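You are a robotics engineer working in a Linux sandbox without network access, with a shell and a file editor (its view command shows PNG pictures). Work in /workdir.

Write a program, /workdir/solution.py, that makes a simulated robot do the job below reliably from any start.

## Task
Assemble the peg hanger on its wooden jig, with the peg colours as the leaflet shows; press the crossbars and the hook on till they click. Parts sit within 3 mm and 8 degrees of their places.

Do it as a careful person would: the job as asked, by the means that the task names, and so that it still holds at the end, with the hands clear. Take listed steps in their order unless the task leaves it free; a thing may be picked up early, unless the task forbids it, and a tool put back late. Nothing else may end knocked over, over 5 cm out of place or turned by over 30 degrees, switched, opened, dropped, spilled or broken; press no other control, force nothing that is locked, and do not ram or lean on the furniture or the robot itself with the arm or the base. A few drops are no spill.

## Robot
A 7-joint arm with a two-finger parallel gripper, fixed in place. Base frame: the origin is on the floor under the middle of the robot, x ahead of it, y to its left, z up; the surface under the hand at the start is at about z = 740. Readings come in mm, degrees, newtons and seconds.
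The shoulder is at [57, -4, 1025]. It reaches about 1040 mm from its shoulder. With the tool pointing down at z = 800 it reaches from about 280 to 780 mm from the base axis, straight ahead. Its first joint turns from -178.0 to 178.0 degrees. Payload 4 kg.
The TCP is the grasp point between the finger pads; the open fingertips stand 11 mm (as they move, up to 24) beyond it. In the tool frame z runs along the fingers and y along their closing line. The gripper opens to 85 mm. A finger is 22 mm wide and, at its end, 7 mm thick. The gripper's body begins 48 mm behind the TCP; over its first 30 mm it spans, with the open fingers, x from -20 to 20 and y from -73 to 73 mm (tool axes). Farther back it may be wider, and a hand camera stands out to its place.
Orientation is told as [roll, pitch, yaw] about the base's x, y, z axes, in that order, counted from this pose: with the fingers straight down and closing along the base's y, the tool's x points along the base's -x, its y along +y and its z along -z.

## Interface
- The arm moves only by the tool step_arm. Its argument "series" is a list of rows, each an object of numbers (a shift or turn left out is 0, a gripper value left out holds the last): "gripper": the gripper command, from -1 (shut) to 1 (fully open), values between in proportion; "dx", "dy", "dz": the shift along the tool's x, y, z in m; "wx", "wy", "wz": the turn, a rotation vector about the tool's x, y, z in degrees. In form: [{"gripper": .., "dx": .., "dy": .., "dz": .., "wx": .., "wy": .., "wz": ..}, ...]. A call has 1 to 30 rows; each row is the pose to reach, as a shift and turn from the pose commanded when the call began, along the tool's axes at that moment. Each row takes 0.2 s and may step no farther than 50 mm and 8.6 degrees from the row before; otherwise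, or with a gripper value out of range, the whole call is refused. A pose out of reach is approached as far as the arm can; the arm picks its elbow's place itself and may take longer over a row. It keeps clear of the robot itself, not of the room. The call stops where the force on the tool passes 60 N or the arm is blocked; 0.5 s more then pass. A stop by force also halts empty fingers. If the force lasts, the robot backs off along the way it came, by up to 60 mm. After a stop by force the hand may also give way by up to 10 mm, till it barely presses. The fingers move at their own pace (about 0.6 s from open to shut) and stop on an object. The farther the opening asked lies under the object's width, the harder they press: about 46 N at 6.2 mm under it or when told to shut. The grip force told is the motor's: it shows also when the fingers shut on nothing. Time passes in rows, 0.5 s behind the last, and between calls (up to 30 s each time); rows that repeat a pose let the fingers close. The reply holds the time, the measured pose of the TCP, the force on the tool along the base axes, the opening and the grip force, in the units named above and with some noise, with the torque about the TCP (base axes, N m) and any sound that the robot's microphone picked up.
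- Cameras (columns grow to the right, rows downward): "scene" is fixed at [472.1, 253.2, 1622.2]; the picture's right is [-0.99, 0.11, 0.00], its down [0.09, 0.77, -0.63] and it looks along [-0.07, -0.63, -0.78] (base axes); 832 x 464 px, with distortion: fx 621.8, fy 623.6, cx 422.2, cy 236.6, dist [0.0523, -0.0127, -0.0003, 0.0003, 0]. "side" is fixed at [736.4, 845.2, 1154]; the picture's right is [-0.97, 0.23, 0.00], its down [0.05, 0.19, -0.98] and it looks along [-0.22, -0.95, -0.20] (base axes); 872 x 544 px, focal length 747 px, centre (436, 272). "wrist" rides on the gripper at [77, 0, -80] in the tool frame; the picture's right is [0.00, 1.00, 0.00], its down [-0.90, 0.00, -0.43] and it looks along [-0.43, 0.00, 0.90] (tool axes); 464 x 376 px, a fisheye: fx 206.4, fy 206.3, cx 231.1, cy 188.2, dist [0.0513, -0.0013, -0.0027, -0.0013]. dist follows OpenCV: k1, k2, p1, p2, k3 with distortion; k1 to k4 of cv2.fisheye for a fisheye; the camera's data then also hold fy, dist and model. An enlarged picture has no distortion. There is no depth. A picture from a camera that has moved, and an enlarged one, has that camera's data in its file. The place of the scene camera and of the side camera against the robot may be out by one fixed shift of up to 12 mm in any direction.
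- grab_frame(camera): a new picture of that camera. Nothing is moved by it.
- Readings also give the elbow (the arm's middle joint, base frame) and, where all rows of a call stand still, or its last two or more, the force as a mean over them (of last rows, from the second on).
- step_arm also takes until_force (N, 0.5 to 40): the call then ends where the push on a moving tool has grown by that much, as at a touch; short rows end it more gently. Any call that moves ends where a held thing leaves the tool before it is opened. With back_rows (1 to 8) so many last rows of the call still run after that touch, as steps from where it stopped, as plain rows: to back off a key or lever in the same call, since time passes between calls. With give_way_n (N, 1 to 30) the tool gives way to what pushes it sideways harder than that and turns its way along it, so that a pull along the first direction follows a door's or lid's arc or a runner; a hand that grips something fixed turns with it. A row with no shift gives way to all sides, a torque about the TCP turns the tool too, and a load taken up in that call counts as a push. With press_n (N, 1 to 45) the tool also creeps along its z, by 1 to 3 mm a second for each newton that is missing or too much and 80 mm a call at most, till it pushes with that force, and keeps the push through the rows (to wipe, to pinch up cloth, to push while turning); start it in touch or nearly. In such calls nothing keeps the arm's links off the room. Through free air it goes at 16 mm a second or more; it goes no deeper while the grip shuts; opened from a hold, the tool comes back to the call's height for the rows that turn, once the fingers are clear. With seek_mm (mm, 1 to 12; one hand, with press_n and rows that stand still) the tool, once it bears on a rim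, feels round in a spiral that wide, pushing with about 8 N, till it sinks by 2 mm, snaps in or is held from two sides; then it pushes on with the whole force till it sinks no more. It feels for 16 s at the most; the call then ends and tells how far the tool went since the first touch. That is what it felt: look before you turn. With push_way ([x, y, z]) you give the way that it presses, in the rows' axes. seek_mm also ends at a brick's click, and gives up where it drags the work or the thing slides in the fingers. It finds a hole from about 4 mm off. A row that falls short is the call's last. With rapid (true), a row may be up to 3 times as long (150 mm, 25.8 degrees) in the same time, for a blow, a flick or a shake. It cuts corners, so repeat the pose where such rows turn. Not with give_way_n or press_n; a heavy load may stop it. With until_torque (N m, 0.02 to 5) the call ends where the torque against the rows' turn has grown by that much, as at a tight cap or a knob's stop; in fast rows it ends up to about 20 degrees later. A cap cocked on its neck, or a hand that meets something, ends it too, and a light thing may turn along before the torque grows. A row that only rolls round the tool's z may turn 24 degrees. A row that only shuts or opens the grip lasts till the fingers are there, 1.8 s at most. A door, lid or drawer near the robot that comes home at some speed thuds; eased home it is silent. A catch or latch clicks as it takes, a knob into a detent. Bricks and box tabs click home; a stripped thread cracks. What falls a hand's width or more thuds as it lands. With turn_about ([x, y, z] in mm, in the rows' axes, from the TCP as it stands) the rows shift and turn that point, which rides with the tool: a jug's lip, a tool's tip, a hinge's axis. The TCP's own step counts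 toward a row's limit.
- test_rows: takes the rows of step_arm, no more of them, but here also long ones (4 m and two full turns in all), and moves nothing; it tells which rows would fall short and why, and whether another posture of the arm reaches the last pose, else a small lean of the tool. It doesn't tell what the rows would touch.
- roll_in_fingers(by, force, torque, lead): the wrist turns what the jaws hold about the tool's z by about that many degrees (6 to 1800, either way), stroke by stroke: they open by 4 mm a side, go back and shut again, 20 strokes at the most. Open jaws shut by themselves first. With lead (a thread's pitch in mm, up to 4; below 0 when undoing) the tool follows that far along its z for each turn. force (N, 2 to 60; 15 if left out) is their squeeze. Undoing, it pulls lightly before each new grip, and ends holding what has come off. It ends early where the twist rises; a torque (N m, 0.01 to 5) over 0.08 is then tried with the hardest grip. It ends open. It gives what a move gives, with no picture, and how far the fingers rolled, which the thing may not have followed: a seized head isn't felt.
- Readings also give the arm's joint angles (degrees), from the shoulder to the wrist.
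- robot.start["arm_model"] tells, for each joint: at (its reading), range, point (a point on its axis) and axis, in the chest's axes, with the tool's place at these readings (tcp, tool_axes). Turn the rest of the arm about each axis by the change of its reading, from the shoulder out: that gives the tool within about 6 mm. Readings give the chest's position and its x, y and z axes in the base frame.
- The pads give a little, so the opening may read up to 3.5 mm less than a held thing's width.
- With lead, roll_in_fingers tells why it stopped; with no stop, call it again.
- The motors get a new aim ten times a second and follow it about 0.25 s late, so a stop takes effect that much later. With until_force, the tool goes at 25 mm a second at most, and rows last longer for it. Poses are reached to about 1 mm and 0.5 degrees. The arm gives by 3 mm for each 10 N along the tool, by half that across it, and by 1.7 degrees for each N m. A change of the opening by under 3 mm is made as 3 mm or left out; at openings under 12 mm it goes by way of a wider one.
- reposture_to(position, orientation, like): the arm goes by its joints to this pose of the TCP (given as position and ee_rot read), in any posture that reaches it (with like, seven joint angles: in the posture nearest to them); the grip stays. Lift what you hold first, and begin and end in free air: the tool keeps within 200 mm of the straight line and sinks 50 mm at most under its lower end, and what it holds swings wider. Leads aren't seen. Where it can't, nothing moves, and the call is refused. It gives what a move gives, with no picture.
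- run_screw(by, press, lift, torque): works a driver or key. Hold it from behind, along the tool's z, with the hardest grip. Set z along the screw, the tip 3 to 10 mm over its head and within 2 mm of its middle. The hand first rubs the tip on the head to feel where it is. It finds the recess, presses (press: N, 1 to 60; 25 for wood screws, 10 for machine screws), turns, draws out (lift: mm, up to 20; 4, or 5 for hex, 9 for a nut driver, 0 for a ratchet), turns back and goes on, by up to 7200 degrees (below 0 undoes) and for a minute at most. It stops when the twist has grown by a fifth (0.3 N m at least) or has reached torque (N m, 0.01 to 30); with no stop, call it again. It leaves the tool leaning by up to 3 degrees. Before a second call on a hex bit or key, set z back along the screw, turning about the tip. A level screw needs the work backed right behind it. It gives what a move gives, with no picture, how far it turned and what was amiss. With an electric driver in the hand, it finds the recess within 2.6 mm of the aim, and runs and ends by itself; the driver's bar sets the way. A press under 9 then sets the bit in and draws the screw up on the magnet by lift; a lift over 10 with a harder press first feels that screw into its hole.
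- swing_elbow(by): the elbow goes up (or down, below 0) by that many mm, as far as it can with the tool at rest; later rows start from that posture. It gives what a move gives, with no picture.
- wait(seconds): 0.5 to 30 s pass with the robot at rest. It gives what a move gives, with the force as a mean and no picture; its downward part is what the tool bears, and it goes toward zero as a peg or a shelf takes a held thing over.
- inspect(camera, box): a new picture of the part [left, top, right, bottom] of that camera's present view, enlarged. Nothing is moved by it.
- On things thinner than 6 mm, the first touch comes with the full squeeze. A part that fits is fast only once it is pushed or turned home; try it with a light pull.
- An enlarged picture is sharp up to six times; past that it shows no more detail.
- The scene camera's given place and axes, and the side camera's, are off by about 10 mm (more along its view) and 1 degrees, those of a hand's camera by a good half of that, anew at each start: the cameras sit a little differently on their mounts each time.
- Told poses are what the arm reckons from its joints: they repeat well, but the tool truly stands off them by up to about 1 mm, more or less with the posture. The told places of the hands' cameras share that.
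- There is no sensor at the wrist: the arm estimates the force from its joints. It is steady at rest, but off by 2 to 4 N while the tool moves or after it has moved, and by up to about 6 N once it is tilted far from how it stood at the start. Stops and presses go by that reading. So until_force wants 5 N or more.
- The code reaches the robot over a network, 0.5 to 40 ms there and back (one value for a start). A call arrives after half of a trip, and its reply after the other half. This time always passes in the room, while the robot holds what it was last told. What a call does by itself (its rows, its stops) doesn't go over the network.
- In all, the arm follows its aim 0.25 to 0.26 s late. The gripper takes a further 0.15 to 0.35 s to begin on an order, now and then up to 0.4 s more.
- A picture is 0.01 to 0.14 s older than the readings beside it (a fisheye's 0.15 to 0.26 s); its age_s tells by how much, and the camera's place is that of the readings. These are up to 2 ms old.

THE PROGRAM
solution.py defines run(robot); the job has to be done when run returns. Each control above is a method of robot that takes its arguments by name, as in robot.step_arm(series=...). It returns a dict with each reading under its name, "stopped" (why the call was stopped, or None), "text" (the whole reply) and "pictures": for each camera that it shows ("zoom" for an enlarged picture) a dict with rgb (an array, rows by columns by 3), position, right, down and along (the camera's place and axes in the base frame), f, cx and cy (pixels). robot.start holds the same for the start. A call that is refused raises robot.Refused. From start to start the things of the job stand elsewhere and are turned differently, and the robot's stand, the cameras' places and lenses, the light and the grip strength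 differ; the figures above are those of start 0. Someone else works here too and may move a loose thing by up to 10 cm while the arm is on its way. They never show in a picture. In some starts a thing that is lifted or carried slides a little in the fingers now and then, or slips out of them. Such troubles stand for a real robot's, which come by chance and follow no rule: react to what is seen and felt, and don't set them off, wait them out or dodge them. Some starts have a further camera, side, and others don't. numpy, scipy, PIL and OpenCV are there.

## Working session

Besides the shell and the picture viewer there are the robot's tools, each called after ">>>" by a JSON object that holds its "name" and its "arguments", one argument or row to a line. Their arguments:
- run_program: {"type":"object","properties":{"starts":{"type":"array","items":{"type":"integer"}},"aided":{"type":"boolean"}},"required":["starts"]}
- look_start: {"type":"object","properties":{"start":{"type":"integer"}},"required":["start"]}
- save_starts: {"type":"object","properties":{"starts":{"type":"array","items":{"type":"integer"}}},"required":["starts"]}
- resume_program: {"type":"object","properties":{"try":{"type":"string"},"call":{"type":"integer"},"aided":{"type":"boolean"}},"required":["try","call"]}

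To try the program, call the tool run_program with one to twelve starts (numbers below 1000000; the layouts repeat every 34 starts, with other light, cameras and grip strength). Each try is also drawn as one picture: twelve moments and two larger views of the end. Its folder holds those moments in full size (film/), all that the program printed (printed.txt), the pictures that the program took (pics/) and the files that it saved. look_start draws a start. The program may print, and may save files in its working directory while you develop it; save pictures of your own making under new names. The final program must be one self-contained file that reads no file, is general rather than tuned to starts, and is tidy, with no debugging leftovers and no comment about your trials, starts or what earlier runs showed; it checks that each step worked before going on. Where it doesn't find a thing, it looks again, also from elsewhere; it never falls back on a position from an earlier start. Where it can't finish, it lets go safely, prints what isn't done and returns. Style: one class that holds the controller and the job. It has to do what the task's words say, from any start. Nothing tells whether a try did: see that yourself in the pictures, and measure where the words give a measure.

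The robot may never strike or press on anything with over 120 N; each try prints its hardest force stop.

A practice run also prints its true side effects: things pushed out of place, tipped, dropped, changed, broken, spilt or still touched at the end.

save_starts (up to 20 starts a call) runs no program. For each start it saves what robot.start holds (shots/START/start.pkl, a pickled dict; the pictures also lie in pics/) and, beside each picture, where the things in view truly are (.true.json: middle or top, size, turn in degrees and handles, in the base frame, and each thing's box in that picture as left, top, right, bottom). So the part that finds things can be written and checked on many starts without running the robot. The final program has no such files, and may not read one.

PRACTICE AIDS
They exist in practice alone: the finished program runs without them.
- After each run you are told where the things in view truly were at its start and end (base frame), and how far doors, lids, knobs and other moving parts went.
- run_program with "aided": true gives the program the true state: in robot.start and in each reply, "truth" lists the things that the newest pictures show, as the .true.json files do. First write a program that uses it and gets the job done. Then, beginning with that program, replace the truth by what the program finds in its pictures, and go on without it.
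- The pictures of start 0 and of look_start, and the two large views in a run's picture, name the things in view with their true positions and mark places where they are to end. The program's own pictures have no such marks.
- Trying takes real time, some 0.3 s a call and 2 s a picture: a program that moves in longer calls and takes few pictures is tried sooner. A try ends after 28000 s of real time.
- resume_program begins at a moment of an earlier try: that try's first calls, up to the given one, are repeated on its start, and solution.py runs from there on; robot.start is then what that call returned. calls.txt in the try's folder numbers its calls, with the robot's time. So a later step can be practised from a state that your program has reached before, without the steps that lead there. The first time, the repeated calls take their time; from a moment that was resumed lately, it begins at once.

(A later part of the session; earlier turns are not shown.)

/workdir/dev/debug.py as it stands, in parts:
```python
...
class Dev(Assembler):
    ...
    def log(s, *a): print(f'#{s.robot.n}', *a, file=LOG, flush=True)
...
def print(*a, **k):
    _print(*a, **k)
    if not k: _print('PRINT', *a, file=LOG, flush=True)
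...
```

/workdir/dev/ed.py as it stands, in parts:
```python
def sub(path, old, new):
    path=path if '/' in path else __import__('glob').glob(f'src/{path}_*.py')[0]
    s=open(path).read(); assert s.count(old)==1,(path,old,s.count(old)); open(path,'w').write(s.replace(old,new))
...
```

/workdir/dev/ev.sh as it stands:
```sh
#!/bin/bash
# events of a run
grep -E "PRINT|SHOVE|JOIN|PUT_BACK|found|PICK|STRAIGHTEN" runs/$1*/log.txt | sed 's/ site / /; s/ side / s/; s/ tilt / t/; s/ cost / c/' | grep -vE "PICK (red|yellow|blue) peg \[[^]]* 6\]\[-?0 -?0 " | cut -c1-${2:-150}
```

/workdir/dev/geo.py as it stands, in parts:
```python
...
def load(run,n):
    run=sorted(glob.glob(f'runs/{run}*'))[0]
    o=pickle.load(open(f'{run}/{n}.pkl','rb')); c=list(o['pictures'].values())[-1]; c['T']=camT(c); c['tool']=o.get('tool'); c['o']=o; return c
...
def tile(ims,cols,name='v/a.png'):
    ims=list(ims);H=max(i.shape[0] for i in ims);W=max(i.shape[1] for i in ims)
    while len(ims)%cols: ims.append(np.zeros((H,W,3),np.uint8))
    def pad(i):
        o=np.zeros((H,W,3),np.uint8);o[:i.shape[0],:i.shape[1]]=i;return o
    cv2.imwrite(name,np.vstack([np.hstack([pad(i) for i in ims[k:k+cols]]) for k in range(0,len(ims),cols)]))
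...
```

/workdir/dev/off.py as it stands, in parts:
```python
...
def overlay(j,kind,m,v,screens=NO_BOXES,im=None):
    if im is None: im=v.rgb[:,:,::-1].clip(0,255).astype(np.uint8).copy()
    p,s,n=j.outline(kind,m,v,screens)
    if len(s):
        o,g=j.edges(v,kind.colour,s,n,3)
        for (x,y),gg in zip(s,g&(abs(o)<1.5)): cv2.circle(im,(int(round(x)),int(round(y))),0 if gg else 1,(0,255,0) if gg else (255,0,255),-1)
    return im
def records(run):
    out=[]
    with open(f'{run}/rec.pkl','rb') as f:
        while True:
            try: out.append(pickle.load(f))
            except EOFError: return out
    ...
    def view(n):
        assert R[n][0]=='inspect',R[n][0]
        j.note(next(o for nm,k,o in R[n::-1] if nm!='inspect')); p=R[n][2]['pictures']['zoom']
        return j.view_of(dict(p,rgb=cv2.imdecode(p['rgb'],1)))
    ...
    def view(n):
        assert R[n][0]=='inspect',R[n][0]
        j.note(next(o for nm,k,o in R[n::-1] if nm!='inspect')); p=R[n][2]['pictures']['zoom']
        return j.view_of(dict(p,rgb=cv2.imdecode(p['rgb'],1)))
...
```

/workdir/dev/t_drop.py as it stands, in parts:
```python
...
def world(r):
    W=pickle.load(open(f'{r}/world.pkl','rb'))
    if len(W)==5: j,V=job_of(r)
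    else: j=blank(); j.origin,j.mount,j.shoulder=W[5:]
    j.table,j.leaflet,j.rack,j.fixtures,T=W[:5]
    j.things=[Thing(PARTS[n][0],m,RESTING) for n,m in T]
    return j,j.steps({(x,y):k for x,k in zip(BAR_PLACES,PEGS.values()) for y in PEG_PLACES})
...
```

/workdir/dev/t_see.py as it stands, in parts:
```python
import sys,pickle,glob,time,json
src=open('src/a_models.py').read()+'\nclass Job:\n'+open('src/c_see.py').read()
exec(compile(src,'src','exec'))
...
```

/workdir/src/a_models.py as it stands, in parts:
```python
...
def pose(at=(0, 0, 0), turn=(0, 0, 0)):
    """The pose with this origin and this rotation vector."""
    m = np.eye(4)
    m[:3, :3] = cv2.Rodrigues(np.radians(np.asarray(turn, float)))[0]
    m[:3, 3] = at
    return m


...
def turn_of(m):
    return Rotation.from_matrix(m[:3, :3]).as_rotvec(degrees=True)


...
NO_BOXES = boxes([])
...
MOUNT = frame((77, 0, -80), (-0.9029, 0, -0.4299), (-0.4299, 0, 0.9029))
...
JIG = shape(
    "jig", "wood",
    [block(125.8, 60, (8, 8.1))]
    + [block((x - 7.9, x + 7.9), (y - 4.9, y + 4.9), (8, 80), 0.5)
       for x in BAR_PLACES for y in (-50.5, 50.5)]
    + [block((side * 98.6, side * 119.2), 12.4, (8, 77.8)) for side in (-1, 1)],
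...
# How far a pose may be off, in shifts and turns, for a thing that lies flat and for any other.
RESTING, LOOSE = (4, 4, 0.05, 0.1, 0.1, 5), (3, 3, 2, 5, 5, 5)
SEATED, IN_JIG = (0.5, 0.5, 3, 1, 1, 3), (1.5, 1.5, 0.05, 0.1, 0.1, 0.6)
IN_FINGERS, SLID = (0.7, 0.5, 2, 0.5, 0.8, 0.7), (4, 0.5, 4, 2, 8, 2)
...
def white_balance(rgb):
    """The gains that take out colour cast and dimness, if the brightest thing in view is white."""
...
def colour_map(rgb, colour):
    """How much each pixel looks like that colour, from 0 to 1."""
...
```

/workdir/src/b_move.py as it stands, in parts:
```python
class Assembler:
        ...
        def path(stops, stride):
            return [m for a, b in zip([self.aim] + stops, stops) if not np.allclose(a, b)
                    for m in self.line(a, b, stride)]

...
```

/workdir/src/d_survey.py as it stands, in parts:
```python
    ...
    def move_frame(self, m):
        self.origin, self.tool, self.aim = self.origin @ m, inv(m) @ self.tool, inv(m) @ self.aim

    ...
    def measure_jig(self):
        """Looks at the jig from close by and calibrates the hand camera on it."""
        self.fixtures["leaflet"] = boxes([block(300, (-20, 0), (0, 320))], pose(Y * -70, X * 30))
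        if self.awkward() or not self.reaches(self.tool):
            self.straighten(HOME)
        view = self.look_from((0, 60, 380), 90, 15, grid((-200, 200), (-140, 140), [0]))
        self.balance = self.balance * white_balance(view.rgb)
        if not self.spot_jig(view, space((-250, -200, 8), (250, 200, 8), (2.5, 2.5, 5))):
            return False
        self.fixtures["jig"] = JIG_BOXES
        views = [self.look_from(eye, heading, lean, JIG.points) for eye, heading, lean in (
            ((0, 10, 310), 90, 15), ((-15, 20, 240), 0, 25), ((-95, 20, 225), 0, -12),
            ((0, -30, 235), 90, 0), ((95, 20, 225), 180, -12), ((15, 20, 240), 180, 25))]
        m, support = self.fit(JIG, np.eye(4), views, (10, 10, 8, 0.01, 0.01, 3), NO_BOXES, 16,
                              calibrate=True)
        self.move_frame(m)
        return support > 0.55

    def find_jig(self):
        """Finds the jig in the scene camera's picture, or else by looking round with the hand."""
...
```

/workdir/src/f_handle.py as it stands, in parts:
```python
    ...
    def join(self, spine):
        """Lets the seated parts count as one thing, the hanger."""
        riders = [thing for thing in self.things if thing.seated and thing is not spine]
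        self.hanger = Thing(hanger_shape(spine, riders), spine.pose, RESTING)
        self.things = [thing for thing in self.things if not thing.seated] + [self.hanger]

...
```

View /workdir/runs/051_start410/film.png

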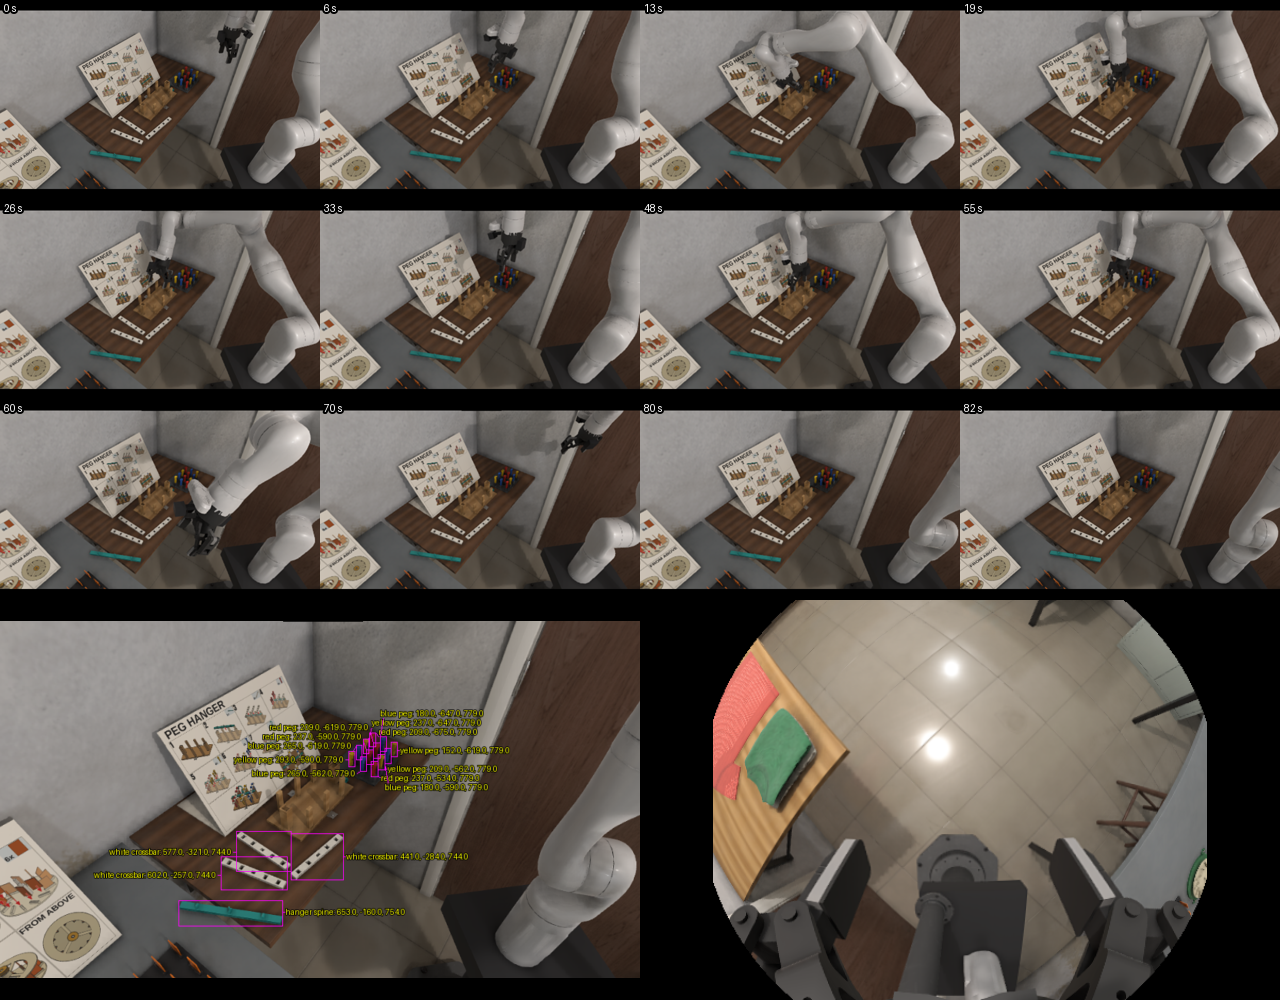

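```bash
cd /workdir && cat > /tmp/a.py <<'E'
exec(open('dev/off.py').read())
R=records('runs/051_start410')
ims=[]
for n,(nm,k,o) in enumerate(R[:16]):
    if nm=='inspect':
        im=cv2.imdecode(o['pictures']['zoom']['rgb'],1)
        print(n,k,im.shape, white_balance(im.astype(np.float32)))
        ims.append(im[:,:,::-1])
        if len(ims)<=3:
            bal=white_balance(cv2.imdecode(R[1+ [i for i,(a,_,_) in enumerate(R[1:]) if a=='inspect'][0]][2]['pictures']['zoom']['rgb'],1).astype(np.float32))
            ims.append(np.dstack([colour_map(im*bal,'wood')*255]*3).astype(np.uint8))
import inspect
print(inspect.getsource(tile))
cv2.imwrite('/tmp/t.png',np.vstack([np.hstack([cv2.resize(i,(480,360)) for i in ims[k:k+3]]) for k in (0,3,6)]))
E
python /tmp/a.py
```

```text
3 {'camera': 'wrist', 'box': [125, 50, 336, 198]} (464, 464, 3) [1.04 1.09 1.2 ]
5 {'camera': 'wrist', 'box': [121, 83, 339, 199]} (464, 464, 3) [0.97 1.03 1.13]
7 {'camera': 'wrist', 'box': [126, 54, 288, 344]} (464, 464, 3) [0.9  0.95 1.04]
9 {'camera': 'wrist', 'box': [108, 1, 300, 261]} (464, 464, 3) [0.9  0.95 1.04]
11 {'camera': 'wrist', 'box': [77, 46, 384, 213]} (464, 464, 3) [0.94 0.99 1.09]
13 {'camera': 'wrist', 'box': [162, 1, 354, 262]} (464, 464, 3) [0.97 1.03 1.13]
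15 {'camera': 'wrist', 'box': [173, 52, 335, 343]} (464, 464, 3) [0.93 0.98 1.08]
def tile(ims,cols,name='v/a.png'):
    ims=list(ims);H=max(i.shape[0] for i in ims);W=max(i.shape[1] for i in ims)
    while len(ims)%cols: ims.append(np.zeros((H,W,3),np.uint8))
    def pad(i):
        o=np.zeros((H,W,3),np.uint8);o[:i.shape[0],:i.shape[1]]=i;return o
    cv2.imwrite(name,np.vstack([np.hstack([pad(i) for i in ims[k:k+cols]]) for k in range(0,len(ims),cols)]))
```

View /tmp/t.png

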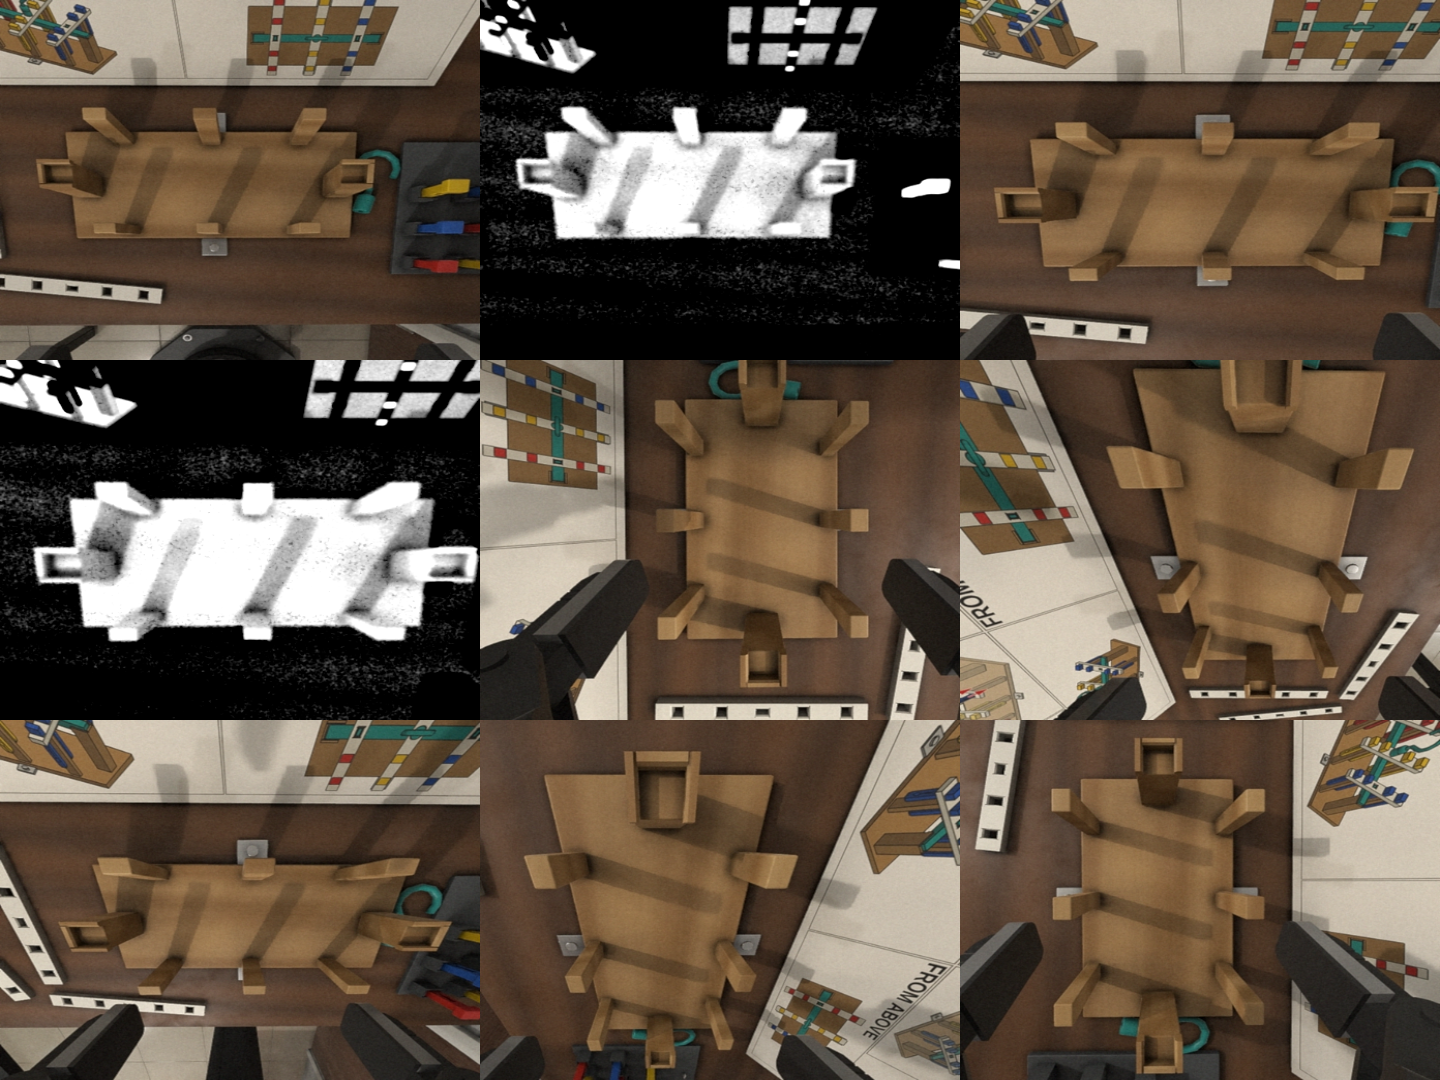

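```bash
cd /workdir && sed -n 1,60p src/b_move.py; cat > /tmp/a.py <<'E'
exec(open('dev/off.py').read())
class Fake:
    def __init__(s,run):
        s.R=records(run); s.i=0
        s.start=dict(s.R[0][2]) if s.R[0][0]=='start' else None
        print(s.R[0][0], s.R[0][2].keys())
f=Fake('runs/051_start410')
for n,(nm,k,o) in enumerate(f.R[:8]): print(n,nm,list(o.keys())[:20])
E
python /tmp/a.py; cat dev/debug.py
```

```text
class Assembler:
    """The controller of the arm, and the job that it does.

    Poses are kept in the jig's frame: its origin is on the table under the middle of the jig,
    x runs to the left along the spine and y toward the robot.
    """

    def __init__(self, robot):
        self.robot, self.mount, self.balance = robot, MOUNT, np.ones(3, np.float32)
        self.origin = pose(Z * TABLE_HEIGHT)
        joints = robot.start["arm_model"]["point"]
        self.shoulder = np.add(robot.start["chest position"], (*joints[0][:2], joints[1][2]))
        self.fixtures, self.things, self.failed_grips = {}, [], []
        self.table = self.leaflet = self.rack = self.hanger = self.held = self.grip = None
        self.clicked, self.held_width, self.idle_push = False, 0.0, 0.0
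        self.random = np.random.default_rng(0)
        self.note(robot.start)
        self.aim = self.tool

    # ------------------------------------------------------------------------------ moving

    def note(self, reply):
        """Takes over the readings of a reply."""
        tool = pose(reply["position"])
        tool[:3, :3] = Rotation.from_euler("xyz", reply["ee_rot"], degrees=True).as_matrix()
        self.tool = inv(self.origin) @ tool @ TOOL_DOWN
        self.joints, self.opening = reply["joint angles"], reply["opening"]
        self.push = reply["wrist_force"][2]
        for sound in re.findall("snap|click|pop", str(reply.get("heard"))):
            self.clicked = sound != "pop"
        return reply["stopped"]

    def step(self, poses, opening=None, **options):
        """Leads the tool through the poses; tells why it was stopped, if it was.

        Rows count from the pose last commanded, which is kept track of as the aim.
        """
        for first in range(0, len(poses), 24):
            rows = []
            for m in poses[first:first + 24]:
                local = inv(self.aim) @ m
                values = [*local[:3, 3] / 1000, *turn_of(local)]
                rows.append(dict(zip(("dx", "dy", "dz", "wx", "wy", "wz"), map(float, values))))
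                if opening is not None:
                    rows[-1]["gripper"] = float(np.clip(opening / 42.5 - 1, -1, 1))
            stopped, self.aim = self.note(self.robot.step_arm(series=rows, **options)), m
            if stopped or distance(self.tool, m) > 45:
                self.aim = self.tool
                return stopped or "out of reach"
        return None

    def move(self, poses, opening=None):
        """Moves through free air and learns from where the arm comes to rest.

        A large error is a lasting offset of the aim, a small one mostly the joints' friction.
        """
        stopped = self.step(poses + poses[-1:] * 2, opening)
        if stopped:
start dict_keys(['stopped', 'text', 'clock', 'position', 'ee_rot', 'wrist_force', 'wrist_torque', 'opening', 'finger_force', 'joint angles', 'elbow', 'chest position', 'chest axes', 'pictures', 'arm_model'])
0 start ['stopped', 'text', 'clock', 'position', 'ee_rot', 'wrist_force', 'wrist_torque', 'opening', 'finger_force', 'joint angles', 'elbow', 'chest position', 'chest axes', 'pictures', 'arm_model']
1 step_arm ['stopped', 'text', 'clock', 'position', 'ee_rot', 'wrist_force', 'mean force', 'wrist_torque', 'opening', 'finger_force', 'joint angles', 'elbow', "joints allow a turn about the tool's z of", 'chest position', 'chest axes', 'pictures']
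2 step_arm ['stopped', 'text', 'clock', 'position', 'ee_rot', 'wrist_force', 'mean force', 'wrist_torque', 'opening', 'finger_force', 'joint angles', 'elbow', "joints allow a turn about the tool's z of", 'chest position', 'chest axes', 'pictures']
3 inspect ['stopped', 'text', '1.74 times; it has an f, cx and cy of its own', 'pictures']
4 step_arm ['stopped', 'text', 'clock', 'position', 'ee_rot', 'wrist_force', 'mean force', 'wrist_torque', 'opening', 'finger_force', 'joint angles', 'elbow', "joints allow a turn about the tool's z of", 'chest position', 'chest axes', 'pictures']
5 inspect ['stopped', 'text', '1.80 times; it has an f, cx and cy of its own', 'pictures']
6 step_arm ['stopped', 'text', 'clock', 'position', 'ee_rot', 'wrist_force', 'mean force', 'wrist_torque', 'opening', 'finger_force', 'joint angles', 'elbow', "joints allow a turn about the tool's z of", 'chest position', 'chest axes', 'pictures']
7 inspect ['stopped', 'text', '1.24 times; it has an f, cx and cy of its own', 'pictures']


# ================================================================ development only
import sys, pickle, time, os, traceback
np.set_printoptions(suppress=True, linewidth=200, precision=2, formatter={'float_kind': lambda v: f'{v:.1f}'.replace('.0', '').replace('-0 ', '0 '), 'int_kind': str})
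class Rec:
    def __init__(s, r):
        s.r, s.start, s.Refused, s.f, s.n, s.np = r, r.start, r.Refused, open('rec.pkl', 'wb'), 0, 0
        if 'wrist' not in r.start.get('pictures', {}): s.start = dict(r.start, pictures=r.grab_frame(camera='wrist')['pictures'])
        s.save('start', {}, s.start)
    def save(s, name, kw, o):
        o = dict(o)
        if 'pictures' in o: o['pictures'] = {k: dict(p, rgb=cv2.imencode('.png', p['rgb'])[1]) for k, p in o['pictures'].items()}
        pickle.dump((name, kw, o), s.f); s.f.flush()
    def __getattr__(s, name):
        def call(**kw):
            o = getattr(s.r, name)(**kw); s.n += 1; s.save(name, kw, o); return o
        return call
def fmt(m): return f'{np.round(m[:3,3],1)}{np.round(turn_of(m),1)}'
def tfmt(m): return f'{np.round(m[:3,3],1)} psi {angle(Y,m[:3,1],Z):.0f} lean {slant(m[:3,2],-Z):.0f}'
NAMED = {'RESTING': RESTING, 'LOOSE': LOOSE, **{k.name: k for k in [JIG, RACK, LEAFLET] + [p[0] for p in PARTS.values()]}}
class Pk(pickle.Pickler):
    def persistent_id(s, o): return next((n for n, v in NAMED.items() if v is o), None)
class Unpk(pickle.Unpickler):
    def persistent_load(s, n): return NAMED[n]
def restore(job, blob):
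    import base64, io, zlib
    vars(job).update(Unpk(io.BytesIO(zlib.decompress(base64.b64decode(blob)))).load()); job.note(job.robot.start)
def carry_on(job, survey=False):
    """runs the rest of the job from a restored state"""
    job.find_jig = lambda: None; job.read_leaflet = lambda: None; job.steps = lambda c: job.all_steps
    def first():
        del job.survey
        if survey: job.review(job.all_steps); job.survey()
    job.survey = first; job.run()
class Dev(Assembler):
    nfit = 0; save_fits = True
    def log(s, *a): print(f'#{s.robot.n}', *a, file=LOG, flush=True)
    def step(s, poses, opening=None, **o):
        r = super().step(poses, opening, **o); t = s.text
        extra = [l for l in t.split('\n') if l.split(':')[0] not in ('clock','position','ee_rot','wrist_force','wrist_torque','opening','finger_force','joint angles','elbow','chest position','chest axes','mean force',"joints allow a turn about the tool's z of")]
        s.log(f' step{len(poses)}', ('' if opening is None else f'g{opening:.0f}') + ('uf' if o else ''), tfmt(s.tool), 'err', np.round(s.tool[:3,3]-poses[-1][:3,3],1), round(norm(turn_of(inv(s.tool)@poses[-1])),1), 'F', np.round(s.last['wrist_force']).astype(int), 'op', s.opening, (r or '')[:45], extra or '')
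        return r
    def pick(s, thing, plan):
        s.log('PICK', thing.kind.name, fmt(thing.pose), 'site', plan.site.at.round(), 'w', plan.site.width, 'side', plan.side, 'tilt', plan.tilt, plan.skew, plan.lean, 'cost', round(plan.cost), '->', fmt(getattr(plan, 'target', np.eye(4)))); super().pick(thing, plan)
    def insert(s, step, seat):
        s.log('INSERT', step.kind.name); t = super().insert(step, seat); s.log('  in at', fmt(inv(t) @ s.tool @ s.grip)); return t
    def snap(s, tag):
        state = {k: v for k, v in vars(s).items() if k not in ('robot', 'last', 'text') and not callable(v)}
        with open(f'snap{s.robot.n}.pkl', 'wb') as f: Pk(f).dump(state)
    def steps(s, colours): s.all_steps = super().steps(colours); return s.all_steps
    def do(s, step):
        step.tries -= 1; s.snap('do'); step.tries += 1; super().do(step)
    def press_home(s, *a): s.log('PRESS_HOME'); super().press_home(*a)
    def straighten(s, *a): s.log('STRAIGHTEN', np.round(s.joints)); super().straighten(*a)
    def put_back(s, *a): s.log('PUT_BACK'); super().put_back(*a)
    def join(s, *a): s.log('JOIN'); super().join(*a)
    def shove(s, thing, a, b, p):
        s.log('SHOVE', thing.kind.name, 'rake' if s.held else 'fingers', middle_of(thing).round(), thing.pose[:3,2].round(1), tfmt(a), (b-a)[:3,3].round(), '->', p.round()); t = super().shove(thing, a, b, p); s.log('  SHOVED to', middle_of(t).round(), t.pose[:3,2].round(1)); return t
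    def move_aside(s, *a, **k): s.snap("aside"); super().move_aside(*a, **k)
    def review(s, *a): s.log('REVIEW'); s.snap('review'); super().review(*a)
    def set_down(s, *a): s.log('SET_DOWN'); super().set_down(*a)
    def survey(s, *a):
        s.log('SURVEY'); super().survey(*a)
        if not os.path.exists('world.pkl'): pickle.dump((s.table, s.leaflet, s.rack, s.fixtures, [(t.kind.name, t.pose) for t in s.things], s.origin, s.mount, s.shoulder), open('world.pkl', 'wb'))
        for t in s.things:
            if not t.seated and ('peg' not in t.kind.name or abs(t.pose[2,2]) < 0.99): s.log('  found', t.kind.name, fmt(t.pose))
    def note(s, reply):
        s.text = reply['text']; s.last = reply; return super().note(reply)
    def fit(s, kind, guess, views, spread, screens, reach=5.0, axes=np.eye(4), calibrate=False):
        m, sup = super().fit(kind, guess, views, spread, screens, reach, axes, calibrate)
        s.nfit += 1
        if spread is SLID: return m, sup
        if len(views) == 1:
            v = views[0]
            with open('fits.pkl', 'ab') as f: pickle.dump((s.nfit, kind.name, guess, dict(vars(v), maps={}, rgb=cv2.imencode('.png', (v.rgb / s.balance).round().astype(np.uint8))[1]), s.balance, spread, screens, reach, axes, s.mount), f)
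        s.log(f' fit{s.nfit} {kind.name} v{len(views)} sup {sup:.2f}', fmt(inv(axes) @ m), 'd', np.round(apply(inv(axes) @ m, kind.middle) - apply(inv(axes) @ guess, kind.middle), 1), np.round(turn_of(inv(axes) @ m @ inv(guess) @ axes), 1))
        if s.save_fits and len(views) <= 2:
            v = views[-1]; im = v.rgb[:, :, ::-1].clip(0, 255).astype(np.uint8).copy(); p, sp, n = s.outline(kind, m, v, screens)
            if len(sp):
                o, g = s.edges(v, kind.colour, sp, n, 3)
                for (x, y), gg in zip(sp, g & (abs(o) < 1.5)): cv2.circle(im, (int(round(x)), int(round(y))), 0 if gg else 1, (0, 255, 0) if gg else (255, 0, 255), -1)
            cv2.imwrite(f'{OUT}fit{s.nfit}.jpg', im)
        return m, sup
OUT = ''
_print = print
def print(*a, **k):
    _print(*a, **k)
    if not k: _print('PRINT', *a, file=LOG, flush=True)
def run(robot):
    global LOG
    LOG = open('log.txt', 'w'); job = Dev(Rec(robot)); t = time.process_time()
    try: MAIN(job)
    except Exception: print(' < '.join(f'{f.name}:{f.lineno}' for f in traceback.extract_tb(sys.exc_info()[2])[:1:-1]), repr(sys.exc_info()[1]))
    print('calls', job.robot.n, 'cpu', round(time.process_time() - t), 'clock', job.last['clock'])
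```

>>> {"name": "save_starts", "arguments": {
  "starts": [410]
}}

```text
shots/410: start.pkl, pics/000_scene.true.json, pics/000_wrist.true.json, pics/000_side.true.json
```

```bash
cd /workdir && cat >> dev/off.py <<'E'
class Fake:
    """replays a run's recorded replies"""
    class Refused(Exception): pass
    def __init__(s,run):
        s.R=records(run); s.i=0; s.start=s.dec(s.R[0][2])
    @staticmethod
    def dec(o):
        o=dict(o); o['pictures']={k:dict(p,rgb=cv2.imdecode(p['rgb'],1)) for k,p in o.get('pictures',{}).items()}; return o
    def __getattr__(s,name):
        def call(**kw):
            s.i+=1; assert s.R[s.i][0]==name,(s.i,name,s.R[s.i][0]); return s.dec(s.R[s.i][2])
        return call
class Grab(Exception): pass
def jig_views(run):
    class J(Assembler):
        def fit(s,kind,guess,views,*a,**k): s.views=views; raise Grab
    j=J(Fake(run))
    try: j.find_jig()
    except Grab: pass
    j.__class__=Assembler
    return j,j.views
E
cat > /tmp/a.py <<'E'
exec(open('dev/off.py').read())
j,V=jig_views('runs/051_start410')
ims=[overlay(j,JIG,np.eye(4),v) for v in V]
m,s=j.fit(JIG,np.eye(4),V,(10,10,8,0.01,0.01,3),NO_BOXES,16,calibrate=True)
print(s,m[:3,3],(inv(MOUNT)@j.mount)[:3,3],turn_of(inv(MOUNT)@j.mount))
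ims+=[overlay(j,JIG,m,v) for v in V]
tile([cv2.resize(i,(400,400),interpolation=cv2.INTER_AREA) for i in ims],4,'/tmp/t.png')
E
python /tmp/a.py
```

```text
0.13095851700437394 [  2.03  11.19 -11.8 ] [0.11 2.02 4.63] [0.2  0.27 0.97]
```

View /tmp/t.png

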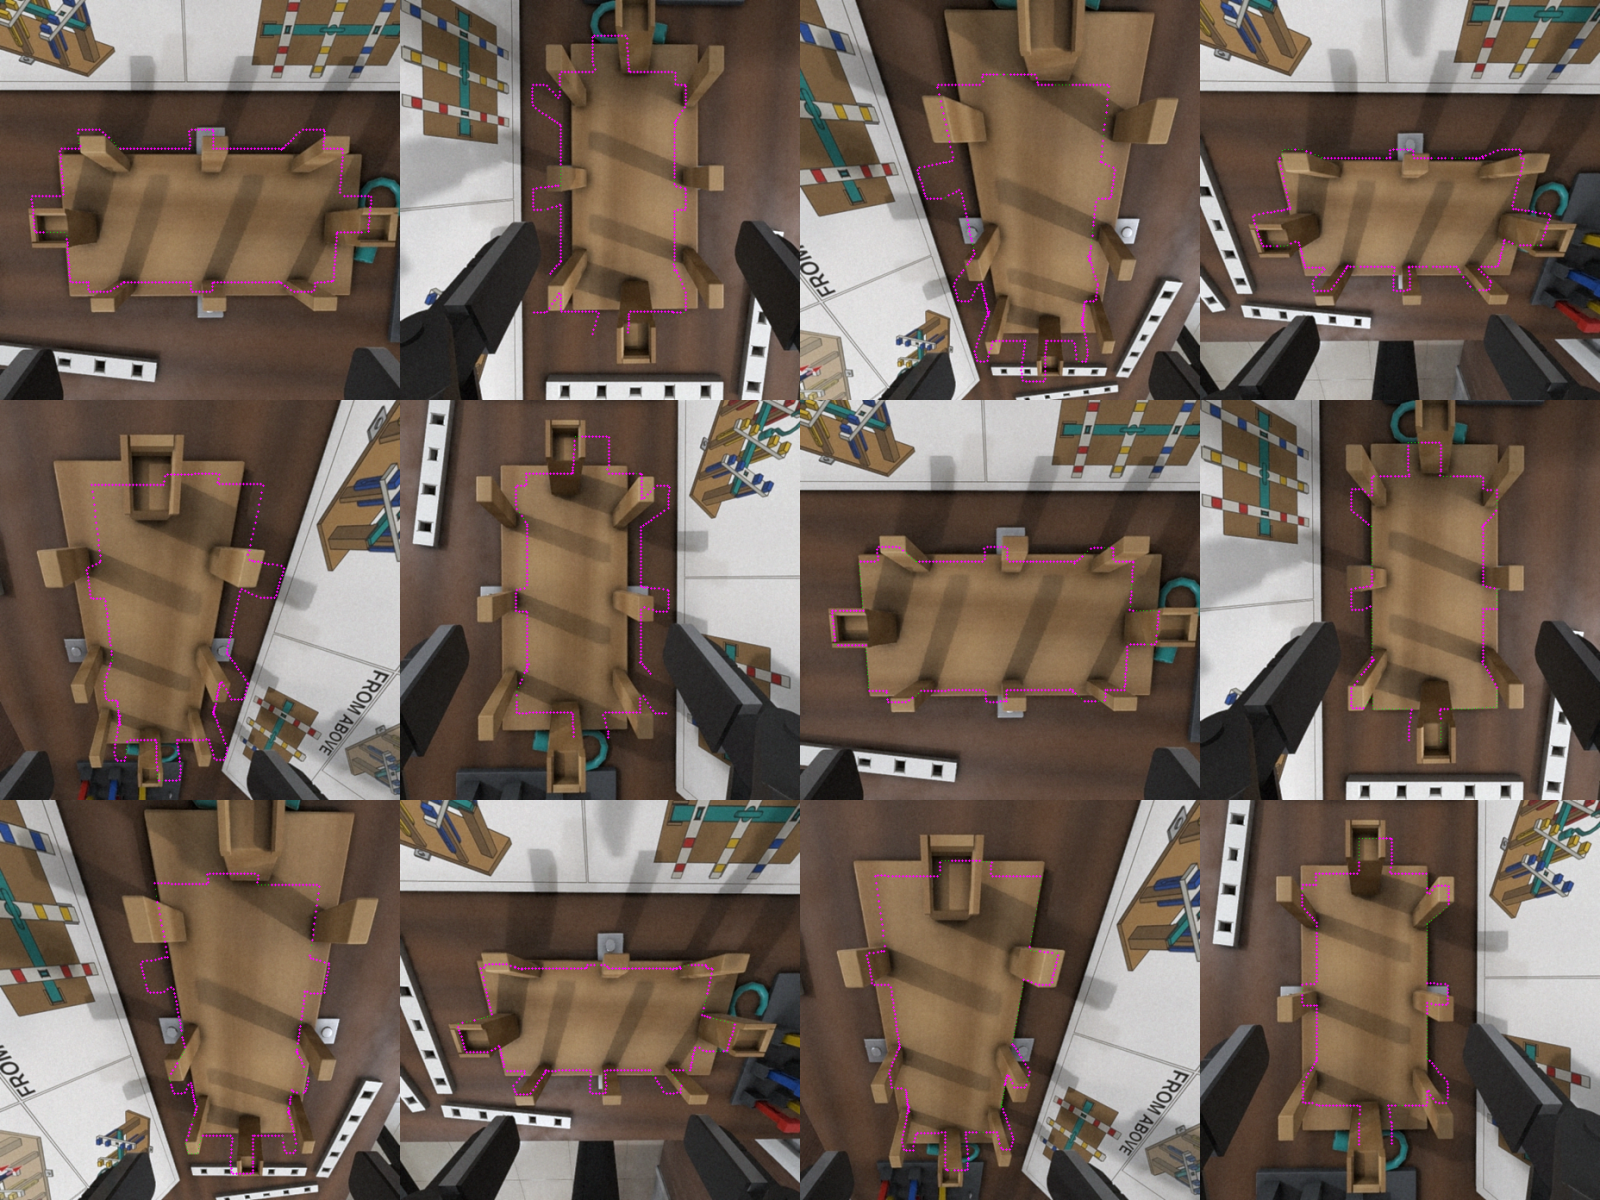

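```bash
cd /workdir && cat > /tmp/a.py <<'E'
exec(open('dev/off.py').read())
j,V=jig_views('runs/051_start410')
for dz in (-24,-12,0,12,24,36):
  for reach in (16,30):
    j.mount=MOUNT@pose(Z*dz); t=time.time()
    m,s=j.fit(JIG,np.eye(4),V,(10,10,8,0.01,0.01,3),NO_BOXES,reach,calibrate=True)
    print(dz,reach,round(s,2),m[:3,3],(inv(MOUNT)@j.mount)[:3,3],turn_of(inv(MOUNT)@j.mount),round(time.time()-t,2))
seen={}
for f in sorted(glob.glob('runs/*/world.pkl')):
    W=pickle.load(open(f,'rb')); s=int(f.split('start')[1].split('/')[0])
    d=inv(MOUNT)@W[6]; seen[s]=[*d[:3,3],*turn_of(d),W[5][2,3],*W[7]]
A=np.array(list(seen.values())); print(len(A)); print(A.mean(0)); print(A.std(0)); print(A.min(0)); print(A.max(0))
print(np.sort(A[:,2]))
E
python /tmp/a.py
```

```text
-24 16 0.18 [-1.21  9.24  4.63] [-10.11  15.51 -18.55] [3.33 2.63 1.14] 0.25
-24 30 0.17 [-2.77 12.32 13.6 ] [-13.59  17.89 -21.13] [2.6  2.97 2.43] 0.27
-12 16 0.13 [ 0.03 11.12  0.44] [-1.96 10.52 -7.87] [2.04 0.81 1.15] 0.24
-12 30 0.11 [-2.02 14.02  2.64] [-7.71  1.64 -9.78] [-1.1   1.98  1.86] 0.29
0 16 0.13 [  2.03  11.19 -11.8 ] [0.11 2.02 4.63] [0.2  0.27 0.97] 0.25
0 30 0.98 [-9.46 19.3   0.49] [-1.46  5.11 21.39] [-0.23  0.63  0.29] 0.34
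12 16 0.78 [-9.18 18.86  0.62] [-2.03  5.1  21.32] [-0.16  0.66  0.31] 0.31
12 30 0.98 [-9.46 19.3   0.49] [-1.46  5.11 21.39] [-0.23  0.63  0.29] 0.36
24 16 0.98 [-9.46 19.3   0.49] [-1.43  5.11 21.41] [-0.23  0.62  0.29] 0.32
24 30 0.98 [-9.46 19.3   0.49] [-1.46  5.11 21.4 ] [-0.23  0.63  0.29] 0.36
36 16 0.12 [ -0.78   9.05 -22.15] [-2.39 -4.41 45.92] [-0.3  -0.22 -3.06] 0.3
36 30 0.98 [-9.46 19.3   0.48] [-1.46  5.1  21.4 ] [-0.23  0.63  0.29] 0.35Traceback (most recent call last):
  File "/tmp/a.py", line 11, in <module>
    d=inv(MOUNT)@W[6]; seen[s]=[*d[:3,3],*turn_of(d),W[5][2,3],*W[7]]
                 ~^^^
IndexError: tuple index out of range
```

```bash
cd /workdir && cat > /tmp/a.py <<'E'
exec(open('dev/off.py').read())
seen={}
for f in sorted(glob.glob('runs/*/world.pkl')):
    W=pickle.load(open(f,'rb')); s=int(f.split('start')[1].split('/')[0])
    if len(W)<8: continue
    d=inv(MOUNT)@W[6]; seen[s]=[*d[:3,3],*turn_of(d),W[5][2,3],*W[7]]
A=np.array(list(seen.values())); print(len(A)); print(A.mean(0)); print(A.std(0)); print(A.min(0)); print(A.max(0))
print(np.sort(A[:,2]))
E
python /tmp/a.py; grep -h "fit1 jig" runs/0[345]*/log.txt | cut -c1-70 | sort -u | awk '{print $6,$7,$8,$9}' | head -70 | paste - - - -
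```

```text
55
[   0.82    0.36    1.52   -0.04    0.04   -0.04  739.74   60.01    0.01 1024.78]
[3.37 3.83 6.82 0.36 0.35 0.37 0.35 0.1  0.11 0.1 ]
[  -5.67   -8.88  -13.18   -0.9    -0.72   -1.2   738.93   59.8    -0.2  1024.5 ]
[   8.22    7.57   24.19    0.76    0.82    0.88  740.87   60.2     0.2  1025.  ]
[-13.18 -11.28  -9.66  -7.52  -7.13  -6.23  -5.9   -5.12  -4.7   -4.1   -3.87  -3.84  -2.43  -2.39  -1.83  -1.59  -1.58  -1.47  -1.36  -1.23  -1.2   -1.    -0.79   0.11   0.39   0.41   0.78   0.81
   1.24   1.9    1.95   2.1    2.11   2.19   2.23   2.25   3.17   3.73   3.73   4.     4.73   4.87   5.42   5.79   6.23   6.91   7.82   8.75   9.13   9.2   12.47  13.41  15.39  15.5   24.19]
0.95 [-2.2 4.6 0.1][-0	0.13 [2 11.2 -11.8][0	0.46 [-11.5 -7.5 -1.3][0	0.89 [-8 -2.9 -1][0
0.93 [-5 2.8 -0.3][0	0.94 [-5.4 -6.5 0.3][-0	0.94 [0.3 -6.3 -0.4][-0	0.95 [-1.4 12.9 -0.2][0
0.95 [-12.1 -7.2 -0.3][-0	0.95 [-3.2 -0.2 -0.4][0	0.95 [-3.2 -10.3 -0.2][0	0.95 [-5.3 -3.6 -0.4][0
0.95 [-5.7 1 -0.2][0	0.95 [0.2 4.6 -0.3][-0	0.95 [1.7 -11.5 -0.3][0	0.95 [15.1 6.6 0.9][0
0.96 [-0.9 -3.6 -0.2][-0	0.96 [-0.9 13.9 0.1][-0	0.96 [-2.1 2.9 -0.7][0	0.96 [-2.8 6.3 -1][0
0.96 [-5.4 -2.3 -0.1][0	0.96 [-7 3.3 -0.6][-0	0.96 [-7.8 -1.7 -0.5][0	0.96 [-8.6 -1.3 -0.1][-0
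0.96 [-8.7 3.4 0.2][0	0.96 [3.1 6.1 -0.2][-0	0.96 [3.2 -2.2 -0.3][0	0.96 [4.1 -1.6 -1.1][0
0.97 [-1.7 -2.3 -0.5][0	0.97 [-12.9 -4.8 -0.5][0	0.97 [-14 0.8 -0.3][-0	0.97 [-16 2.6 -0.3][0
0.97 [-2.2 -7 0.2][-0	0.97 [-3.6 1.9 -0.2][-0	0.97 [-5.9 2.1 -0.2][0	0.97 [-7.9 2.6 -0.3][0
0.97 [-8.6 1.5 -0.4][0	0.97 [-9.3 0.9 -0.7][0	0.97 [1.7 -6.6 -0.2][-0	0.97 [2.7 -0.2 -1][-0
0.97 [3.3 3.6 0][-0	0.98 [1.7 -2.2 0.1][-0	0.96 [-12.9 -1.9 0][0	0.97 [-3.7 -3.8 -0.4][0
```

```bash
cd /workdir && cat > /tmp/e.py <<'E'
exec(open('dev/ed.py').read())
sub('d_survey','''        m, support = self.fit(JIG, np.eye(4), views, (10, 10, 8, 0.01, 0.01, 3), NO_BOXES, 16,
                              calibrate=True)
        self.move_frame(m)
        return support > 0.55
''','''        results = []
        for nearer in (0, 18, -18):  # The camera's place is least sure along its view.
            self.mount = MOUNT @ pose(Z * nearer)
            m, support = self.fit(JIG, np.eye(4), views, ROUGH, NO_BOXES, 30, calibrate=True)
            results.append((support, m, self.mount))
        support, m, self.mount = max(results, key=lambda result: result[0])
        self.move_frame(m)
        return support > 0.6
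''')
sub('a_models','''RESTING, LOOSE = (4, 4, 0.05, 0.1, 0.1, 5), (3, 3, 2, 5, 5, 5)
''','''RESTING, LOOSE, ROUGH = (4, 4, 0.05, 0.1, 0.1, 5), (3, 3, 2, 5, 5, 5), (10, 10, 8, 0.01, 0.01, 3)
''')
E
cat dev/ed.py; python /tmp/e.py; cat > /tmp/a.py <<'E'
exec(open('dev/off.py').read())
import multiprocessing as mp
def one(run):
    try: j,V=jig_views(run)
    except Exception as e: return run,repr(e)
    out=[]
    for dz in (0,18,-18):
        j.mount=MOUNT@pose(Z*dz)
        m,s=j.fit(JIG,np.eye(4),V,ROUGH,NO_BOXES,30,calibrate=True)
        out.append(f'{s:.2f} {m[:3,3].round(1)} {(inv(MOUNT)@j.mount)[2,3]:.1f}')
    return run,' | '.join(out)
runs={}
for r in sorted(glob.glob('runs/0[345]*')):
    if os.path.exists(r+'/log.txt') and 'fit1 jig' in open(r+'/log.txt').read(3000): runs[r.split('start')[1]]=r
with mp.Pool(4) as p:
    for r,o in p.map(one,list(runs.values())): print(r[5:],o)
E
nproc; time python /tmp/a.py
```

```text
def sub(path, old, new):
    path=path if '/' in path else __import__('glob').glob(f'src/{path}_*.py')[0]
    s=open(path).read(); assert s.count(old)==1,(path,old,s.count(old)); open(path,'w').write(s.replace(old,new))
def between(path, a, b, new):
    path=path if '/' in path else __import__('glob').glob(f'src/{path}_*.py')[0]
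    s=open(path).read(); i=s.index(a); j=s.index(b,i) if b else len(s); open(path,'w').write(s[:i]+new+s[j:])
2Traceback (most recent call last):
  File "/tmp/e.py", line 2, in <module>
    sub('d_survey','''        m, support = self.fit(JIG, np.eye(4), views, (10, 10, 8, 0.01, 0.01, 3), NO_BOXES, 16,
    ~~~^^^^^^^^^^^^^^^^^^^^^^^^^^^^^^^^^^^^^^^^^^^^^^^^^^^^^^^^^^^^^^^^^^^^^^^^^^^^^^^^^^^^^^^^^^^^^^^^^^^^^^^^^^^^^
                                  calibrate=True)
                                  ^^^^^^^^^^^^^^^
    ...<9 lines>...
            return support > 0.6
            ^^^^^^^^^^^^^^^^^^^^
    ''')
    ^^^^
  File "<string>", line 2, in sub
IndexError: list index out of range
multiprocessing.pool.RemoteTraceback: 
"""
Traceback (most recent call last):
  File "/tmp/a.py", line 9, in one
    m,s=j.fit(JIG,np.eye(4),V,ROUGH,NO_BOXES,30,calibrate=True)
                              ^^^^^
NameError: name 'ROUGH' is not defined
"""

The above exception was the direct cause of the following exception:

Traceback (most recent call last):
  File "/tmp/a.py", line 16, in <module>
    for r,o in p.map(one,list(runs.values())): print(r[5:],o)
               ~~~~~^^^^^^^^^^^^^^^^^^^^^^^^^
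NameError: name 'ROUGH' is not defined

real	0m5.027s
user	0m7.998s
sys	0m0.804s
```

```bash
cd /workdir && bash dev/ev.sh 051_start409 150 | head -120
```

```text
#33   found crossbar [215.8 34.7 0][-0 -0 106.5]
#33   found crossbar [273 54 0][-0 0 89.3]
#33   found crossbar [141.2 15.3 -0][0 0 -86.7]
#33   found spine [338.5 -101.9 -0][0 0 76.2]
#33   found hook [-115.4 78.4 9.5][-88.2 41.4 -37.9]
#35 PICK hook [-115.4 78.4 9.5][-88.2 41.4 -37.9] [0 0 17] w 16 s1 t-32 -15 18 c95 -> [331.9 72.1 -0][0 0 120]
PRINT the fingers have missed the hook
#62   found crossbar [215.9 34.7 0][-0 0 106.5]
#62   found crossbar [273 54.2 0][-0 0 89.3]
#62   found crossbar [141.2 15.3 -0][0 0 -86.6]
#62   found spine [338.4 -101.5 -0][-0 0 76.3]
#62   found hook [-120.6 77.1 9.5][-89.3 38 -34.9]
#62 PICK hook [-120.6 77.1 9.5][-89.3 38 -34.9] [0 0 17] w 16 s1 t-32 -15 18 c111 -> [331.9 72.1 -0][0 0 120]
PRINT the fingers have missed the hook
#89   found crossbar [215.9 34.8 0][-0 0 106.5]
#89   found crossbar [273 54.3 0][-0 0 89.3]
#89   found crossbar [141.2 15.4 -0][0 0 -86.6]
#89   found spine [338.7 -101.7 -0][0 -0 76.2]
#89   found hook [-126 77.3 9.5][-88 42.2 -38.6]
#89 PICK hook [-126 77.3 9.5][-88 42.2 -38.6] [15 0 56] w 11 s-1 t0 0 0 c48 -> [314.2 40.9 9.5][-92.6 24.8 -22.7]
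#103 PICK spine [338.7 -101.7 -0][0 -0 76.2] [0 0 5] w 16 s1 t10 0 0 c7 -> [0 0 70][0 0 0]
PRINT TESTDROP spine [92 -13 131]
PRINT the arm was stopped on its way (test)
#130   found crossbar [272.9 54.1 0][-0 0 89.2]
#130   found crossbar [222.5 36.9 0][-0 0 101.2]
#130   found crossbar [141.1 15.3 -0][0 0 -86.6]
#130   found spine [97.2 33 8][0 -0 24]
#130   found hook [308.5 46.6 9.5][-91.2 31.2 -28.6]
#130 PICK spine [97.2 33 8][0 -0 24] [45 0 5] w 16 s1 t0 0 0 c6 -> [0 0 70][0 0 0]
#148 PICK crossbar [141.1 15.3 -0][0 0 -86.6] [-74 0 4] w 19 s-1 t0 0 0 c37 -> [75 0 80][-0 -0 -90]
#173 PICK crossbar [222.5 36.9 0][-0 0 101.2] [0 0 4] w 19 s1 t0 0 0 c0 -> [0 0 80][0 0 90]
#191 PICK crossbar [272.9 54.1 0][-0 0 89.2] [-20 0 4] w 19 s1 t0 0 0 c10 -> [-75 0 80][0 0 90]
PRINT TESTDROP crossbar [273 54 114]
PRINT the arm was stopped on its way (test)
#224   found crossbar [278.6 44.8 0][-0 0 64.9]
#224   found hook [308.8 46.6 9.5][-91.2 31.1 -28.5]
#224 PICK crossbar [278.6 44.8 0][-0 0 64.9] [0 0 4] w 19 s1 t0 0 0 c5 -> [-75 0 80][0 0 90]
#257 PICK red peg [-185.2 90.6 5.9][-0 0 -0.3] [0 0 62] w 12 s-1 t0 0 0 c0 -> [75 -68 51][0 0 0]
PRINT the crossbar is not where it should be
#304 JOIN
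#304 PUT_BACK
PRINT the hanger is not to be seen
#329 PUT_BACK
PRINT the hanger is not to be seen
#354 PUT_BACK
PRINT the hanger is not to be seen
#379 PUT_BACK
PRINT the hanger is not to be seen
#404 PUT_BACK
PRINT the hanger is not to be seen
#429 PUT_BACK
#448 STRAIGHTEN [-148 11 -99 109 11 48 1]
PRINT the hanger is not to be seen
#456 PUT_BACK
PRINT the hanger is not to be seen
#481 PUT_BACK
PRINT the hanger is not to be seen
#506 PUT_BACK
PRINT the hanger is not to be seen
#531 PUT_BACK
PRINT the hanger is not to be seen
#556 PUT_BACK
#557 STRAIGHTEN [-131 8 -80 104 7 55 4]
PRINT the hanger is not to be seen
PRINT Not done: red peg, red peg, red peg, yellow peg, yellow peg, yellow peg, yellow peg, blue peg, blue peg, blue peg, blue peg, hook
PRINT calls 583 cpu 227 clock 1010.1
```

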